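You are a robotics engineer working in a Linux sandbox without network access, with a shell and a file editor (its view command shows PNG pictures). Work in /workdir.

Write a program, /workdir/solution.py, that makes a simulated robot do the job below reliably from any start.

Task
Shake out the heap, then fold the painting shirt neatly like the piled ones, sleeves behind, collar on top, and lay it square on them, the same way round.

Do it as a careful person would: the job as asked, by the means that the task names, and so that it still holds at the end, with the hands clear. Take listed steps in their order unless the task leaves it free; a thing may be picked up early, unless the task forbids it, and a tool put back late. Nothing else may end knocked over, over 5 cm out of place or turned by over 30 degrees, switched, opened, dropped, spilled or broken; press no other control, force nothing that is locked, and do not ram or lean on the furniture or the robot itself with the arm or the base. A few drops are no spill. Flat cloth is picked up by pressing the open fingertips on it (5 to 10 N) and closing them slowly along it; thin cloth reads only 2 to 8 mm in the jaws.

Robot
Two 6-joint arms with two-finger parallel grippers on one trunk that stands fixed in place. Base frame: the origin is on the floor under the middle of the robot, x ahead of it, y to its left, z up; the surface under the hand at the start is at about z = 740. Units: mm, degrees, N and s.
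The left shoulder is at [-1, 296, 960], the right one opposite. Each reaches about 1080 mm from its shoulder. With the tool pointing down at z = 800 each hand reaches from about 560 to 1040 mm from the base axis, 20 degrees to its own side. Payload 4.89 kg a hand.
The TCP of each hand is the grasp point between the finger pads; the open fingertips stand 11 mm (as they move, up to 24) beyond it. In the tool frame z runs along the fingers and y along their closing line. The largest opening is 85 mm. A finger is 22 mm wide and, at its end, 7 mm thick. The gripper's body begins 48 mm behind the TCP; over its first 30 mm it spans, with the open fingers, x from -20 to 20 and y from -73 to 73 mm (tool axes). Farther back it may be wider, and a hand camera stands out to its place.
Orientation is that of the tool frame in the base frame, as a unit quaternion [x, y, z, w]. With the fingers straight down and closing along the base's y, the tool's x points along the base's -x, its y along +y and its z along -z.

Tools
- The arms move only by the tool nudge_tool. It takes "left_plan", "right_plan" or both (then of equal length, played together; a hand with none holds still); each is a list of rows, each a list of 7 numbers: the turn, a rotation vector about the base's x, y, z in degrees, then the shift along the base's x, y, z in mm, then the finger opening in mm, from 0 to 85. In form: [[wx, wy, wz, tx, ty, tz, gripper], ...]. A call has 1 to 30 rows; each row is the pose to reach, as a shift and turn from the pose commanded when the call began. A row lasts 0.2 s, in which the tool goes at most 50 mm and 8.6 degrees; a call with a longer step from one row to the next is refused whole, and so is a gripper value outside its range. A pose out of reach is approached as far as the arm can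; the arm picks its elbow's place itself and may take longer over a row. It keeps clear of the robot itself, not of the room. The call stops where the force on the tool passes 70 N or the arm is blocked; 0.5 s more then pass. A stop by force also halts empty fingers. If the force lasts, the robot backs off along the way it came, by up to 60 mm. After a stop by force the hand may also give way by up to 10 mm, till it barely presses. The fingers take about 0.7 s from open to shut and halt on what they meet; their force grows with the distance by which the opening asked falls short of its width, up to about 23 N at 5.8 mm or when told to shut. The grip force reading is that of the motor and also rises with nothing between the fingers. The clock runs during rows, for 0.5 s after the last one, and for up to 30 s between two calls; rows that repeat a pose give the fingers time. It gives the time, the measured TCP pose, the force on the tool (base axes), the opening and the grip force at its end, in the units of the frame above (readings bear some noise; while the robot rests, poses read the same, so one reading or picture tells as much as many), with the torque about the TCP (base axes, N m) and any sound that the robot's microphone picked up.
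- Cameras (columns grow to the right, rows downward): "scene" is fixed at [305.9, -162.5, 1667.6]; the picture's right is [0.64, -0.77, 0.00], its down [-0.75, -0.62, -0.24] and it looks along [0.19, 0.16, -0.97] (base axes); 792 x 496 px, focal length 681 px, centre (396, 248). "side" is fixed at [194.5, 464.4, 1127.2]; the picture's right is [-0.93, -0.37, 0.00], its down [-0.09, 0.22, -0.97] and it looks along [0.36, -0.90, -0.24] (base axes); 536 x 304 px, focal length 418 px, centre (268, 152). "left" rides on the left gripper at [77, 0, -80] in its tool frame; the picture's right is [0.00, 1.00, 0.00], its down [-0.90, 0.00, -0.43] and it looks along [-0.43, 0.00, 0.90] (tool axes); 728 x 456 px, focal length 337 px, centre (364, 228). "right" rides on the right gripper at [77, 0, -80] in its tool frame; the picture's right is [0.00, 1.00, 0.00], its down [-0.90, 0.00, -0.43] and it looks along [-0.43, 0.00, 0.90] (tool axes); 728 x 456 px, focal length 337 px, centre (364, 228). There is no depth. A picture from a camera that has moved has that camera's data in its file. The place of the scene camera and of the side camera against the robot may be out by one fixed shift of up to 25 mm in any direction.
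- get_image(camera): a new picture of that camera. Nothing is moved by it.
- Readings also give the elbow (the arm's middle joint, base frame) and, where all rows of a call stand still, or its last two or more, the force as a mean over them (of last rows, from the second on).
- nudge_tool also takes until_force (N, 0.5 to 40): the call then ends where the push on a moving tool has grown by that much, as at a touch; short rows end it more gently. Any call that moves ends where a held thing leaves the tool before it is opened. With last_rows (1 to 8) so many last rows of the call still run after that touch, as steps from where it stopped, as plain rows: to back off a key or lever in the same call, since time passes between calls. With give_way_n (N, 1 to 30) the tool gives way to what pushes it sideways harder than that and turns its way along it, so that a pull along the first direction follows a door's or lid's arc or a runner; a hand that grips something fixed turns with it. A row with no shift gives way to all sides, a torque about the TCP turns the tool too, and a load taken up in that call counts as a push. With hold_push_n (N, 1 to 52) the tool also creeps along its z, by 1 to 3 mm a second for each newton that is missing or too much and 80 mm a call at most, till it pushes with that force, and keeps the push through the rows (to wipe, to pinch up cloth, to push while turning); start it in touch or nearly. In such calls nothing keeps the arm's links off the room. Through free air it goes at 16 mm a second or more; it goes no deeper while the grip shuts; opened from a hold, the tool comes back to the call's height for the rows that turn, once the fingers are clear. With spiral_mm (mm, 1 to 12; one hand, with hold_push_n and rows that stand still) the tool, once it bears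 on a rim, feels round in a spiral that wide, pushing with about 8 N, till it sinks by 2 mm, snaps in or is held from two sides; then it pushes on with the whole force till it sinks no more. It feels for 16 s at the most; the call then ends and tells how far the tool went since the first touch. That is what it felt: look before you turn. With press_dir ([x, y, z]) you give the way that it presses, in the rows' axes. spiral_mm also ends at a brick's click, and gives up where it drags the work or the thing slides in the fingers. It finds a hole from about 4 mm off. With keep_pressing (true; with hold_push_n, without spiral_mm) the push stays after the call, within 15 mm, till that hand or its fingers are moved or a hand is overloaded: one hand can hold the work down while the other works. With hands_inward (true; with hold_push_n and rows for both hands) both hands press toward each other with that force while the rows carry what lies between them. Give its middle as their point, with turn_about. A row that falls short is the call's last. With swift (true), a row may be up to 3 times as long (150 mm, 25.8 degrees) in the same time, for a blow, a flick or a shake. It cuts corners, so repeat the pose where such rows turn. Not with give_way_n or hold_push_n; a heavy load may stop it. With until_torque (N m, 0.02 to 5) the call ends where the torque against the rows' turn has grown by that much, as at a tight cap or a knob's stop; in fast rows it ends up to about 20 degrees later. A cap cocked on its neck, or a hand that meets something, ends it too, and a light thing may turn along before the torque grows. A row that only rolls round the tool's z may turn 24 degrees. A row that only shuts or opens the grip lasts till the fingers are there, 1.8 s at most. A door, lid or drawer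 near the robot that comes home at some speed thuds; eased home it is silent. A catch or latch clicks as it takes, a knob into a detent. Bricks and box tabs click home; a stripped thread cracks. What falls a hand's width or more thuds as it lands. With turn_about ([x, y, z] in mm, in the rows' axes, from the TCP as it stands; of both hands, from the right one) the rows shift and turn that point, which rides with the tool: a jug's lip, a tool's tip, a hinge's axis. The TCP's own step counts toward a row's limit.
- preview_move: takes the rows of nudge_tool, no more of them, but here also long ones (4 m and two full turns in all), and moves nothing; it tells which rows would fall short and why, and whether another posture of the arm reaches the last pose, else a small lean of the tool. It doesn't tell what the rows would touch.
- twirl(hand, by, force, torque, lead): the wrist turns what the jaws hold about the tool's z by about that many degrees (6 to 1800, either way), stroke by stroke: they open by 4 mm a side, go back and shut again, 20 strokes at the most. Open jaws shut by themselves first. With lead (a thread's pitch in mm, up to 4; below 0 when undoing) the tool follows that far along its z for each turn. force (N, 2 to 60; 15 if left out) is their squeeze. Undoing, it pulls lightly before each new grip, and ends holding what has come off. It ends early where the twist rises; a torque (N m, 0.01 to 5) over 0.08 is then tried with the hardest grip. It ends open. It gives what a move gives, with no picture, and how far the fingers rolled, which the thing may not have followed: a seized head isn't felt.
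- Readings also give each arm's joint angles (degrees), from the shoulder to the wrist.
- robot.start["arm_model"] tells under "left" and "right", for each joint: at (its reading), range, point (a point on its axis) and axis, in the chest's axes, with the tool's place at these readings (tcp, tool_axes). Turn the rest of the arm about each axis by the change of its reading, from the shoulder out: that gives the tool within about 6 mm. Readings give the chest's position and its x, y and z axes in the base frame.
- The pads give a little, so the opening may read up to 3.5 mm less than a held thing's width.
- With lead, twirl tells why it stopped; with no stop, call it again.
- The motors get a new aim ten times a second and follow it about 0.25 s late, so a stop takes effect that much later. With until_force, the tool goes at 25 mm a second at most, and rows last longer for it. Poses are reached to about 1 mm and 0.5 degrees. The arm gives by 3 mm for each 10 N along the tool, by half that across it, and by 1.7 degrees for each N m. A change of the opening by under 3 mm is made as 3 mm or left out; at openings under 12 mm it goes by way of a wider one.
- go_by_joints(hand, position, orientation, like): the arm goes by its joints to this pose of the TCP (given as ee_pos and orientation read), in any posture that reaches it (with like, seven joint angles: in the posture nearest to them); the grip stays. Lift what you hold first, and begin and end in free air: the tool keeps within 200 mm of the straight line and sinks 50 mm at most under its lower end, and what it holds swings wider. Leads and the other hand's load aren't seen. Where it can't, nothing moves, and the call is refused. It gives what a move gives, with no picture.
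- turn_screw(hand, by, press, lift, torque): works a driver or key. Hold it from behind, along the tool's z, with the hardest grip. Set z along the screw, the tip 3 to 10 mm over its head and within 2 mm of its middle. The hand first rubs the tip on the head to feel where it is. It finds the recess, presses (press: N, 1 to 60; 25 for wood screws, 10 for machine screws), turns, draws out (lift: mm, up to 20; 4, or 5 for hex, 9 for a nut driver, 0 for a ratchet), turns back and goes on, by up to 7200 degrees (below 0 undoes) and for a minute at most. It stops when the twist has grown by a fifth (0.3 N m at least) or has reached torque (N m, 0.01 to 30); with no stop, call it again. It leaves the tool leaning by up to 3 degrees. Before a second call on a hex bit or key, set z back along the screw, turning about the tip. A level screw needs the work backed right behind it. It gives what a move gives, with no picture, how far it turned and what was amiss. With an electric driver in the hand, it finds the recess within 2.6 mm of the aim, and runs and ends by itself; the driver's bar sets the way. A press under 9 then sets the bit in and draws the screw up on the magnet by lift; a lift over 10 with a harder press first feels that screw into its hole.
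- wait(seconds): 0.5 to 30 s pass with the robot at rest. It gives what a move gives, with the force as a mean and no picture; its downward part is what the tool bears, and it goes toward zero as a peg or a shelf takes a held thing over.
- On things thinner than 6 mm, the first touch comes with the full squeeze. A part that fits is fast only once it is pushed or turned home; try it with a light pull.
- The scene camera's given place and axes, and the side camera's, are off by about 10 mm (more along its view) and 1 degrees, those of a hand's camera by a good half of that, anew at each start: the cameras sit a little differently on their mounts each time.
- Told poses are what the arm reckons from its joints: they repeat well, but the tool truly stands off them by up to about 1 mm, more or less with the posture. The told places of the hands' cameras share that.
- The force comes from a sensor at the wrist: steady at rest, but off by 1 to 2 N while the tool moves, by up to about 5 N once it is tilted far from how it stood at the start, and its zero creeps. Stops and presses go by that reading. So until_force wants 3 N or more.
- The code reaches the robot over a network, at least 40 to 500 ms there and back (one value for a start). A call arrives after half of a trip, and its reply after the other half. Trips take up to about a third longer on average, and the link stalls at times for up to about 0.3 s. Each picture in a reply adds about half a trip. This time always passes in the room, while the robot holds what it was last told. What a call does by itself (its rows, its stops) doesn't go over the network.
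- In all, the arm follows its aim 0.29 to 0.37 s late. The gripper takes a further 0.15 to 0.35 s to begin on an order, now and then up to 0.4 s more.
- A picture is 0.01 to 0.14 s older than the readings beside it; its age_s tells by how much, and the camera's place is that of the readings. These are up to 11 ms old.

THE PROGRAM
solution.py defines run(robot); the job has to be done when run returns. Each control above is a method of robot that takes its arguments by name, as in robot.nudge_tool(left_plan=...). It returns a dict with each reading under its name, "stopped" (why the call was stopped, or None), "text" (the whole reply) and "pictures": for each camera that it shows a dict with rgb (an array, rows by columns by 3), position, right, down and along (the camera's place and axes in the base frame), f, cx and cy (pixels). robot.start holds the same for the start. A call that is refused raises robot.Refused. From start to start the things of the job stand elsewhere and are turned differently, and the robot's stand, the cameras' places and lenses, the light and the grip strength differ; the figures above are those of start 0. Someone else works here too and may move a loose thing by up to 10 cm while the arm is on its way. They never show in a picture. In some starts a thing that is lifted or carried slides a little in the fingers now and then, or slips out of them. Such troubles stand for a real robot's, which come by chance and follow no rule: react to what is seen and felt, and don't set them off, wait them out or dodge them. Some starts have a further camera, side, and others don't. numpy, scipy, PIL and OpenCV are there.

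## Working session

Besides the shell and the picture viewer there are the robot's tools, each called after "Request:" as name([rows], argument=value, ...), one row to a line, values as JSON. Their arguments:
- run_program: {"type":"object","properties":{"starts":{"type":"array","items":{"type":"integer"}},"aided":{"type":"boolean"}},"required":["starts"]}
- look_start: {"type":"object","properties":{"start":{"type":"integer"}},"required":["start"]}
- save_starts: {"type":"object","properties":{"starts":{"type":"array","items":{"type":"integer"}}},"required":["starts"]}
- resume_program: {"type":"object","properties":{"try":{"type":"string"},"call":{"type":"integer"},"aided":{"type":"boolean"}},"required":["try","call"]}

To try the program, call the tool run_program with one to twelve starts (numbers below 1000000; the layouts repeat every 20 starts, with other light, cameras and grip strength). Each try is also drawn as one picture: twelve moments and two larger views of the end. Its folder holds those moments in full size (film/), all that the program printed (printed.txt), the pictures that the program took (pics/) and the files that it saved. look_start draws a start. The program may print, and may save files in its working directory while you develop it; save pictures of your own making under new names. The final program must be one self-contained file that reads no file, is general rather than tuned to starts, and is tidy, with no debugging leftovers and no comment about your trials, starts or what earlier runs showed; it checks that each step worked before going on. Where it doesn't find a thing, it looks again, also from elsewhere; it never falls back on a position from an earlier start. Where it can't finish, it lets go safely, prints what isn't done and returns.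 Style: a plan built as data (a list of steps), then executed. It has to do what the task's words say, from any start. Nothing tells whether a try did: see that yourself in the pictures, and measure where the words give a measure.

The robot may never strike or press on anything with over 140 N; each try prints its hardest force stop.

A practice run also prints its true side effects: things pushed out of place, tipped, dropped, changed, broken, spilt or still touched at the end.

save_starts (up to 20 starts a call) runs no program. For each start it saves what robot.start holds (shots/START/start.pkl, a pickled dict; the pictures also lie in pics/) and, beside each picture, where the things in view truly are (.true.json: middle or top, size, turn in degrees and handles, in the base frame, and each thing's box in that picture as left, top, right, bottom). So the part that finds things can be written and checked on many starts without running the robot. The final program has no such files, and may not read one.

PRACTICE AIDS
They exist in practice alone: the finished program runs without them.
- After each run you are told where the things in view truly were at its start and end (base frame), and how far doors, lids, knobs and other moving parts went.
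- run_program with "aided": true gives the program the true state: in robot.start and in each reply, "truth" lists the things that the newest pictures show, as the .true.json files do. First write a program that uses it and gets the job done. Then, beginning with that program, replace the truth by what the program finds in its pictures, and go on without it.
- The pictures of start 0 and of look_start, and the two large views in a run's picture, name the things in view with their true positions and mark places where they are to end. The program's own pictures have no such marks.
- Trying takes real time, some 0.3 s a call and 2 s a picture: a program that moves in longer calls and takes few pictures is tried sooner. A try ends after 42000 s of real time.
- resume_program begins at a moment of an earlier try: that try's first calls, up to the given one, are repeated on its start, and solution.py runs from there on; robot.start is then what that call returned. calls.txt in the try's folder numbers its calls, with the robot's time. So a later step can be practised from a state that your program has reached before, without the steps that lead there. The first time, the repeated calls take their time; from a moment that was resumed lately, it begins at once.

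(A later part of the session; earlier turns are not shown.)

```bash
cd /workdir && wc -l main.py && cat main.py | sed -n 1,520p
```

```text
1073 main.py
"""Shake out a heaped T-shirt, fold it like the piled ones and lay it on them.

Lengths are in mm and angles in degrees, in the robot's base frame.
"""
from contextlib import suppress

import cv2
import numpy as np
from scipy import ndimage
from scipy.optimize import least_squares
from scipy.spatial.transform import Rotation

HANDS = ('left', 'right')
SIDE = {'left': 1, 'right': -1}
CAMERAS_OUT = {'left': -90, 'right': 90}    # yaws of two hands side by side that close along x
X, Y, Z = np.eye(3)
AHEAD = X[:2]
DOWN = Rotation.from_quat([0, 1, 0, 0])
TABLE = 741.0                       # height of the table top
TIP = 24.0                          # shut fingertips beyond the TCP
CAMERA = np.array([77, 0, -80 - TIP])   # hand camera from the fingertips, tool axes

# The garment. u runs from the tips of the neck toward the hem, v across from the middle.
LENGTH, HEM_WIDTH = 437, 312
FOLDED_LENGTH, FOLDED_WIDTH = 229, 189
DOTS_U = 155.5                      # the row of dots in the print
DOTS = ('pink', 'green', 'red', 'blue')     # from the wearer's right to left

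MAP_ORIGIN, MAP_SIZE = np.array([100., -950.]), (950, 1500)
HEM_X = 718                         # both arms reach all of a shirt whose hem lies here


class Trouble(Exception):
    """A step did not work out."""


class Missed(Trouble):
    """The fingers shut without the cloth, which lies as it lay."""


_log = None  #DEV
def log(*a):  #DEV
    global _log  #DEV
    _log = _log or open('log.txt', 'w')  #DEV
    print(*[np.round(x, 1).tolist() if isinstance(x, (np.ndarray, np.floating, float)) else x for x in a], file=_log, flush=True)  #DEV
# ---------------------------------------------------------------- plane geometry

def unit(v):
    return np.asarray(v, float) / np.linalg.norm(v)


def perp(v):
    """v turned a quarter turn to the left."""
    return np.array([-v[1], v[0]])


def heading(v):
    return np.degrees(np.arctan2(v[1], v[0]))


def toward(angle):
    return np.array([np.cos(np.radians(angle)), np.sin(np.radians(angle))])


def wrap(angle, about=0, period=360):
    return (angle - about + period / 2) % period - period / 2 + about


class Frame:
    """Places (u, v) on a shirt whose collar points along `up`; v grows to the robot's left."""

    def __init__(self, origin, up):
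        self.origin, self.up = origin, unit(up)
        self.across = perp(self.up) * np.sign(self.up[0])

    def at(self, u, v):
        return self.origin - self.up * u + self.across * v

    def of(self, points):
        return np.stack([(self.origin - points) @ self.up, (points - self.origin) @ self.across], -1)

    def swung(self, angle):
        """The frame turned to the left about a point far down its middle line."""
        up = toward(heading(self.up) + angle)
        return Frame(self.at(LENGTH, 0) + up * LENGTH, up)


# ---------------------------------------------------------------- hand poses
# A pose is [x, y, z of the fingertips, yaw, lean x, lean y, opening]. At yaw 0 the fingers close
# along y; the lean is a vector, in degrees, toward the side to which the hand's body tilts.

def pose(xy, z, yaw=0, lean=(0, 0), opening=0):
    return np.array([*xy, z, yaw, *lean, opening], float)


def rotation(p):
    tilt = Rotation.from_rotvec([-p[5], p[4], 0], degrees=True)
    return tilt * Rotation.from_euler('z', p[3], degrees=True) * DOWN


def yaw_and_lean(turn, yaw_near):
    body = -turn.apply(Z)
    lean = toward(heading(body)) * np.degrees(np.arccos(np.clip(body[2], -1, 1)))
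    upright = Rotation.from_rotvec([lean[1], -lean[0], 0], degrees=True) * turn * DOWN.inv()
    return wrap(upright.as_rotvec(degrees=True)[2], yaw_near), lean


def changed(p, shift=(0, 0), rise=0, xy=None, z=None, yaw=None, lean=None, opening=None):
    q = p.copy()
    q[:3] += [*shift, rise]
    for part, value in ((slice(0, 2), xy), (2, z), (3, yaw), (slice(4, 6), lean), (6, opening)):
        if value is not None:
            q[part] = value
    return q


def undercut(p):
    """How far the lowest corner of the fingers lies below the pose's point."""
    turn = rotation(p)
    return 11 * abs(turn.apply(X)[2]) + (p[6] / 2 + 3) * abs(turn.apply(Y)[2])


def edge_pose(xy, z, out, lean, yaw_near, opening=0):
    """A hand that leans toward `out` and closes along it, as for taking an edge."""
    return pose(xy, z, wrap(heading(out) + 90, yaw_near, 180), out * lean, opening)


def run_up(p, slide):
    """From where a hand slides in under an edge; steep fingers do not slide, as they would jam."""
    return toward(heading(p[4:6])) * slide * (np.linalg.norm(p[4:6]) > 29)


def holding_pose(hand, xy, z, forward, pitch=0, splay=0, rolls=CAMERAS_OUT):
    """One of two hands that hold an edge side by side, pitched toward `forward` and splayed outward."""
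    turn = Rotation.from_euler('ZYX', [heading(forward), pitch, -SIDE[hand] * splay], degrees=True)
    turn = turn * Rotation.from_euler('z', rolls[hand], degrees=True) * DOWN
    return pose(xy, z, *yaw_and_lean(turn, heading(forward) + rolls[hand]))


def abreast(middle, z, width, rolls, forward=AHEAD, pitch=0):
    return {h: holding_pose(h, middle + perp(forward) * SIDE[h] * width / 2, z, forward, pitch, 0, rolls)
            for h in HANDS}


def rolls_for(first_turn, last_turn=0):
    """Which way round the hands take an edge, so that their wrists can follow as the pair turns."""
    mean = (first_turn + last_turn) / 2
    return CAMERAS_OUT if abs(mean) < 20 else dict.fromkeys(HANDS, -90 * np.sign(mean))


def one_after_another(*stages):
    return {h: [stage[h] for stage in stages] for h in stages[0]}


def nearer_in_line(poses):
    """The hand that is nearer the robot, if the other one stands beyond it."""
    dx, dy = poses['left'][:2] - poses['right'][:2]
    return ('right' if dx > 0 else 'left') if abs(dx) > abs(dy) else None


def eye_pose(place, yaw=0, lean=(0, 0)):
    """The pose that puts the hand's camera at `place`."""
    p = pose(place[:2], place[2], yaw, lean, 85)
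    p[:3] -= rotation(p).apply(CAMERA)
    return p


def arch(start, end, height):
    """The way of an edge that is folded over."""
    shares = (.33, .62, .9, 1, .9, .62, .33, 0)
    return [changed(start + (end - start) * i / 8, rise=height * share) for i, share in enumerate(shares, 1)]


def release_way(p):
    """Open, draw the fingers off the cloth the way they lean, and lift them."""
    q = changed(p, opening=24)
    q[2] += undercut(q) - undercut(p)
    return [q, q, q] + [changed(q, q[4:6] * .65, rise, lean=q[4:6] * [share, 1]) for rise, share in ((6, 1), (40, .8), (90, .6))]


def with_release(ways):
    return {h: way + release_way(way[-1])[3:] for h, way in ways.items()}


PARKED = {'left': pose((430, 370), 980, opening=85), 'right': pose((430, -420), 1000, opening=85)}


# ---------------------------------------------------------------- the arms

class Arms:
    """Moves the hands along ways: {hand: pose or list of poses}."""

    def __init__(self, robot):
        self.robot, self.reading = robot, robot.start
        self.opening = {h: 0 if self.width(h) < 11 else min(85, self.width(h)) for h in HANDS}

    def width(self, hand):
        return self.reading[hand + '_grip_width']

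    def pose(self, hand):
        turn = Rotation.from_quat(self.reading[hand + '_orientation'])
        joints = self.reading[hand + '_joint angles']
        tip = self.reading[hand + '_ee_pos'] + turn.apply(Z) * TIP
        return pose(tip[:2], tip[2], *yaw_and_lean(turn, SIDE[hand] * (joints[6] - joints[0])), self.opening[hand])

    def gap(self):
        return np.linalg.norm(self.pose('left')[:2] - self.pose('right')[:2])

    def plans(self, ways):
        plans = {}
        for hand, way in ways.items():
            back = Rotation.from_quat(self.reading[hand + '_orientation']).inv()
            plans[hand + '_plan'] = [
                [*(rotation(p) * back).as_rotvec(degrees=True).tolist(),
                 *(p[:3] - rotation(p).apply(Z) * TIP - self.reading[hand + '_ee_pos']).tolist(), float(p[6])]
                for p in np.atleast_2d(way)]
        return plans

    def rows(self, ways, step, turn):
        """The ways cut into rows that are no longer than step and turn."""
        ways = np.stack([np.r_[[self.pose(h)], np.atleast_2d(way)] for h, way in ways.items()], 1)
        rows = []
        for start, end in zip(ways, ways[1:]):
            change = end - start
            angle = np.linalg.norm(change[:, 3:6], axis=1)
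            length = np.linalg.norm(change[:, :3], axis=1) + np.radians(angle) * TIP
            count = int(np.ceil(max(1, length.max() / step, angle.max() / turn)))
            rows += [np.c_[(start + change * i / count)[:, :6], end[:, 6]] for i in range(1, count + 1)]
        return np.array(rows)

    def move(self, ways, step=45, turn=8, rest=0, **options):
        """Follow the ways. True if until_force ended the move; any other stop is Trouble."""
        rows = self.rows(ways, step, turn)
        rows = np.r_[rows, np.repeat(rows[-1:], rest, 0)]
        calls = max(np.ceil(len(rows) / 30), np.ceil(np.ptp(rows[..., 3], axis=0).max() / 140))
        for part in np.array_split(rows, calls):
            ways = dict(zip(ways, part.swapaxes(0, 1)))
            self.reading = self.robot.nudge_tool(**self.plans(ways), **options)
            self.opening.update({h: way[-1, 6] for h, way in ways.items()})
            stopped = self.reading.get('stopped')
            if stopped and 'until_force' in options and 'as much as was asked' in stopped:
                return True
            if stopped:
                self.say('STOPPED')  #DEV
                raise Trouble(stopped)
            for hand, way in ways.items():
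                miss = self.pose(hand) - way[-1]
                if 'hold_push_n' not in options and max(np.linalg.norm(miss[:3]) / 2, np.linalg.norm(miss[3:6])) > 6:
                    self.say('SHORT'); log(way[-1], self.reading['text'][-900:])  #DEV
                    raise Trouble(f'the {hand} hand fell short')
        return False

    def fly(self, **ways):
        """A quick move of empty hands."""
        self.move(ways, step=80, turn=20, rest=1, swift=True)

    def reaches(self, ways):
        text = self.robot.preview_move(**self.plans(ways))['text']
        if 'short' in text: log('   preview', text[:150])  #DEV
        return 'short' not in text

    def first_in_reach(self, choices, ways_of):
        for choice in choices:
            if self.reaches(ways_of(choice)):
                log('   choice', choice)  #DEV
                return choice
        raise Trouble('the cloth is out of reach')

    def press(self, ways, force=7, **options):
        """Follow the ways while pressing down."""
        self.move(ways, hold_push_n=force, press_dir=[0, 0, -1], **options)

    def pinch(self, grips, slide=0, firm=1.8):
        """Press the open fingers down `slide` mm short of grips, slide them there, and shut them.

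        A hand that then holds less than `firm` mm of cloth goes in deeper.
        """
        self.move({h: [changed(p, run_up(p, slide), undercut(p) + rise) for rise in (35, 4)] for h, p in grips.items()})
        weak = grips
        for way_in in (slide, 7, 7):
            ways = {h: [changed(self.pose(h), -run_up(p, way_in) * share, opening=p[6]) for share in (0, 0, 0, .33, .67, 1)]
                    for h, p in weak.items()}
            self.press({h: way + [changed(way[-1], opening=0)] for h, way in ways.items()})
            self.say('pinched')  #DEV
            weak = {h: p for h, p in grips.items() if self.width(h) < firm and run_up(p, slide).any()}
            if not weak:
                break
        if min(map(self.width, grips)) < .7 * firm:
            raise Missed('the fingers missed the cloth')

    def holding(self):
        return [h for h in HANDS if self.opening[h] == 0 and self.width(h) > .5]

    def check_hold(self, least=.6):
        if min(map(self.width, HANDS)) < least:
            raise Trouble('the cloth slipped out of the fingers')

    def release(self, hands=HANDS):
        self.move({h: release_way(self.pose(h)) for h in hands})

    def picture(self):
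        reply = self.robot.get_image(camera='right')
        for t in reply.get('truth') or []:  #DEV
            if 'own_corners' in t and t['top_z'] != 851: log('   truth', *[np.array(t[k]).astype(int).tolist() for k in ('own_corners', 'neck')], t['lies_open'], t['top_z'])  #DEV
        return reply['pictures']['right']
    def say(self, tag):  #DEV
        l = self.reading  #DEV
        log(f"[{tag}] t={l['time']} {(l.get('stopped') or '')[:90]}", *[f"{h[0]}:{np.round(self.pose(h)[:6]).astype(int).tolist()} F{l[h+'_wrist_force']} g{self.width(h)}" for h in HANDS])  #DEV


# ---------------------------------------------------------------- seeing

def camera(picture, mount):
    """Place and axes of the camera; mount is the error of the told ones (shift, then turn)."""
    axes = np.array([picture[k] for k in ('right', 'down', 'along')], float).T
    return picture['position'] + axes @ mount[:3], axes @ Rotation.from_rotvec(mount[3:], degrees=True).as_matrix()


def lens(picture):
    return np.array([[picture['f'], 0, picture['cx'] - .5], [0, picture['f'], picture['cy'] - .5], [0, 0, 1]])


def project(picture, mount, points):
    place, axes = camera(picture, mount)
    rays = (points - place) @ axes @ lens(picture).T
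    return rays[..., :2] / rays[..., 2:]


def fit_mount(sights, points):
    """The mount error and the points' places that best explain (picture, pixels) pairs."""
    def misfit(v):
        pixels = [(project(picture, v[:6], v[6:].reshape(-1, 3)) - seen).ravel() for picture, seen in sights]
        return np.r_[np.concatenate(pixels) / .5, v[:3] / 6, v[3:6] / .6]

    fit = least_squares(misfit, np.r_[np.zeros(6), points.ravel()], loss='soft_l1')
    return fit.x[:6], fit.x[6:].reshape(-1, 3), np.sqrt(np.mean(fit.fun[:-6] ** 2)) * .5


def disc(radius):
    return cv2.getStructuringElement(cv2.MORPH_ELLIPSE, (2 * radius + 1, 2 * radius + 1))


class TopView:
    """Pictures redrawn as seen from straight above, a cell for each millimetre, for things at height z."""

    def __init__(self, mount, z):
        self.mount, self.z = mount, z
        self.rgb = np.zeros((*MAP_SIZE[::-1], 3), np.float32)
        self.seen = np.zeros(MAP_SIZE[::-1], bool)

    def add(self, picture, leave_out=None):
        """Fill the cells not seen so far; leave_out gives the corners of a body to be ignored."""
        place, axes = camera(picture, self.mount)
        to_pixels = lens(picture) @ axes.T @ np.c_[X, Y, np.r_[MAP_ORIGIN, self.z] - place]

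        def redraw(image):
            return cv2.warpPerspective(image, to_pixels, MAP_SIZE, flags=cv2.INTER_LINEAR | cv2.WARP_INVERSE_MAP)

        rgb = np.array(picture['rgb'], np.float32)[..., :3]
        grey = (rgb.min(2) > .7 * rgb.max(2)) & (rgb.max(2) > 70)
        if grey.any():
            rgb *= 180 / np.median(rgb[grey], 0)
        rgb = cv2.GaussianBlur(redraw(rgb), (0, 0), .8)
        if leave_out is not None:
            shadow = place + (leave_out - place) * (self.z - place[2]) / (leave_out[:, 2:] - place[2])
            cv2.fillConvexPoly(rgb, cv2.convexHull((shadow[:, :2] - MAP_ORIGIN).astype(np.int32)), (180, 180, 180))
        rows, columns = np.indices(grey.shape)
        right, down = (columns - picture['cx']) / picture['f'], (rows - picture['cy']) / picture['f']
        past_fingers = (down < .09) | ((abs(right) < .2) & (down < .55))
        new = (cv2.erode(redraw(past_fingers.astype(np.float32)), disc(3)) > .99) & ~self.seen
        self.rgb[new] = rgb[new]
        self.seen |= new
        r, g, b = np.moveaxis(self.rgb, 2, 0)
        self.tints = {'pink': np.minimum(r - g, 3 * (b - .9 * g)) / (r + 20),
                      'green': (g - np.maximum(r, b)) / (g + 20),
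                      'red': np.minimum(r - 1.6 * g, 1.5 * r - 3 * b) / (r + 20),
                      'blue': (b - np.maximum(r, g)) / (b + 20)}
        yellow = (b < .54 * r) & (g > .6 * r) & (g < 1.02 * r) & (r > 28)
        cloth = (yellow | (np.max(list(self.tints.values()), 0) > .15)).astype(np.uint8)
        self.cloth = cv2.morphologyEx(cv2.morphologyEx(cloth, cv2.MORPH_OPEN, disc(1)), cv2.MORPH_CLOSE, disc(2))
        return self

    def outlines(self):
        """The outlines of the pieces of cloth, the largest first, anticlockwise in steps of 2 mm."""
        found = cv2.findContours(self.cloth, cv2.RETR_EXTERNAL, cv2.CHAIN_APPROX_NONE)[0]
        found = sorted((c for c in found if cv2.contourArea(c) > 4000), key=cv2.contourArea, reverse=True)
        return [evenly(c[:, 0] + MAP_ORIGIN) for c in found]

    def cut_off(self, outline):
        """The points of an outline that lie at the rim of what was seen."""
        columns, rows = (outline - MAP_ORIGIN).astype(int).T
        return outline[cv2.erode(self.seen.astype(np.uint8), disc(4))[rows, columns] == 0]

    def spots(self, tint, whole=True):
        """The middles of the dots of that tint; with whole false, also of dots that are partly hidden."""
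        strength = self.tints[tint]
        labels = ndimage.label(strength > .12)[0]
        found = []
        for label, box in enumerate(ndimage.find_objects(labels), 1):
            spot = labels[box] == label
            weight = np.clip(strength[box] / np.percentile(strength[box][spot], 80) - .4, 0, .3) * spot
            size = (weight > 0).sum()
            if (150 < size < 700 and max(spot.shape) < 1.5 * min(spot.shape)) or (not whole and 40 < size < 700):
                found.append(ndimage.center_of_mass(weight)[::-1] + MAP_ORIGIN + [box[1].start, box[0].start])
        return found

    def dot_rows(self):
        """Every complete row of the print's dots, in the order of DOTS."""
        pinks, greens, reds, blues = map(self.spots, DOTS)
        return [np.array([pink, green, red, blue])
                for blue in blues for red in reds if 20 < np.linalg.norm(red - blue) < 36
                for green in greens if np.linalg.norm(green - 2 * red + blue) < 8
                for pink in pinks if np.linalg.norm(pink - 3 * red + 2 * blue) < 12]

    def wearers_right(self, outline):
        """The way to the wearer's right on this piece of cloth, or None if its print does not show."""
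        blues, reds = ([p for p in self.spots(tint, False) if depth(outline, p) > 0] for tint in ('blue', 'red'))
        pairs = [red - blue for blue in blues for red in reds if 12 < np.linalg.norm(red - blue) < 40]
        return unit(pairs[0]) if pairs else None


def evenly(outline):
    points = ndimage.gaussian_filter1d(outline, 2, axis=0, mode='wrap')
    if cv2.contourArea(points.astype(np.float32), True) < 0:
        points = points[::-1]
    points = np.r_[points, points[:1]]
    run_length = np.r_[0, np.cumsum(np.linalg.norm(np.diff(points, axis=0), axis=1))]
    at = np.arange(0, run_length[-1], 2)
    return np.c_[np.interp(at, run_length, points[:, 0]), np.interp(at, run_length, points[:, 1])]


def depth(outline, point):
    """How far the point lies inside the outline."""
    return cv2.pointPolygonTest(outline.astype(np.float32), tuple(map(float, point)), True)


def extreme(points, way):
    """The tip of the points in that direction."""
    reach = points @ unit(way)
    near_tip = (reach > reach.max() - 3) & (np.linalg.norm(points - points[reach.argmax()], axis=1) < 25)
    return points[near_tip].mean(0)


def far_ends(outline):
    distances = np.linalg.norm(outline[:, None] - outline, axis=2)
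    return outline[list(np.unravel_index(distances.argmax(), distances.shape))]


def other_ends(outline):
    """For a shirt that hung slantwise by its far ends: the tip that hung lowest, and the end farther from it."""
    ends = far_ends(outline)
    way = perp(unit(ends[0] - ends[1]))
    aside = (outline - ends[0]) @ way
    tip = extreme(outline, way * np.sign(aside.max() + aside.min()))
    return [tip, max(ends, key=lambda end: np.linalg.norm(end - tip))]


def find_hem(outline):
    """Two square corners a hem's width apart with a straight edge between them; the shirt lies to their left."""
    count, span = len(outline), 15
    bend = wrap(heading((np.roll(outline, -span, 0) - outline).T) - heading((outline - np.roll(outline, span, 0)).T))
    corners = np.flatnonzero((bend > 30) & (bend >= ndimage.maximum_filter1d(bend, 2 * span + 1, mode='wrap')))
    best, hem = 3.6, None
    for i in corners:
        for j in corners:
            width = np.linalg.norm(outline[j] - outline[i])
            if not HEM_WIDTH - 65 < width < HEM_WIDTH + 40:
                continue
            inward = perp(outline[j] - outline[i]) / width
            bow = (outline[np.arange(i, i + (j - i) % count) % count] - outline[i]) @ inward
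            skew = [wrap(heading(outline[(k + step) % count] - outline[k]) - heading(inward))
                    for k, step in ((i, -35), (j, 35))]
            misfit = abs(bow).max() / 12 + np.sum(np.square(skew)) / 30 ** 2 + ((width - HEM_WIDTH) / 38) ** 2
            if misfit < best:
                best, hem = misfit, outline[[i, j]]
    log('   hem', hem if hem is not None else None, best)  #DEV
    return hem


def edge_point(outline, point, out):
    """Where the line through `point` along `out` leaves the cloth."""
    offsets = outline - point
    beside = (abs(offsets @ perp(out)) < 6) & (abs(offsets @ out) < 45)
    return point + out * (offsets[beside] @ out).max() if beside.any() else point


def neck_frame(outline, foot, up):
    """The frame from the middle of the neck to `foot`, the middle of the other end."""
    frame = Frame(foot, up)
    for _ in range(3):
        v = frame.of(outline)[:, 1]
        tips = [extreme(outline[(v * side > 5) & (v * side < 85)], frame.up + .2 * side * frame.across)
                for side in (1, -1)]
        frame = Frame(np.mean(tips, 0), np.mean(tips, 0) - foot)
    return frame


def side_edge(frame, outline, side, first, last):
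    """How far out one side lies, every 10 mm from u = first to u = last."""
    u, v = frame.of(outline).T
    return np.array([np.max(v[abs(u - at) < 5] * side, initial=0) for at in np.arange(first, last, 10)])


# ---------------------------------------------------------------- the job

LEANS = (35, 30, 25, 20, 14, 8)
BARE_PRINT = (DOTS_U, 0, 0, 0)      # u, v, turn and rise of the dots on the pile
STACKED = 22                        # what one more shirt adds to the pile's height

# Pitch and splay of the left hand as it begins and ends laying the shirt on the pile, and the right
# hand's first pitch. The further down the list, the farther the left arm reaches.
POSTURES = (((45, 10), (42, 10), 45), ((25, 10), (42, 10), 25), ((58, 10), (42, 20), 58),
            ((45, 28), (38, 28), 45), ((45, 28), (32, 28), 25), ((45, 42), (28, 45), 45))


class Job:
    def __init__(self, robot):
        self.arms = Arms(robot)
        self.mount = np.zeros(6)
        self.pile = self.pile_top = None        # frame and height of the pile's top shirt
```

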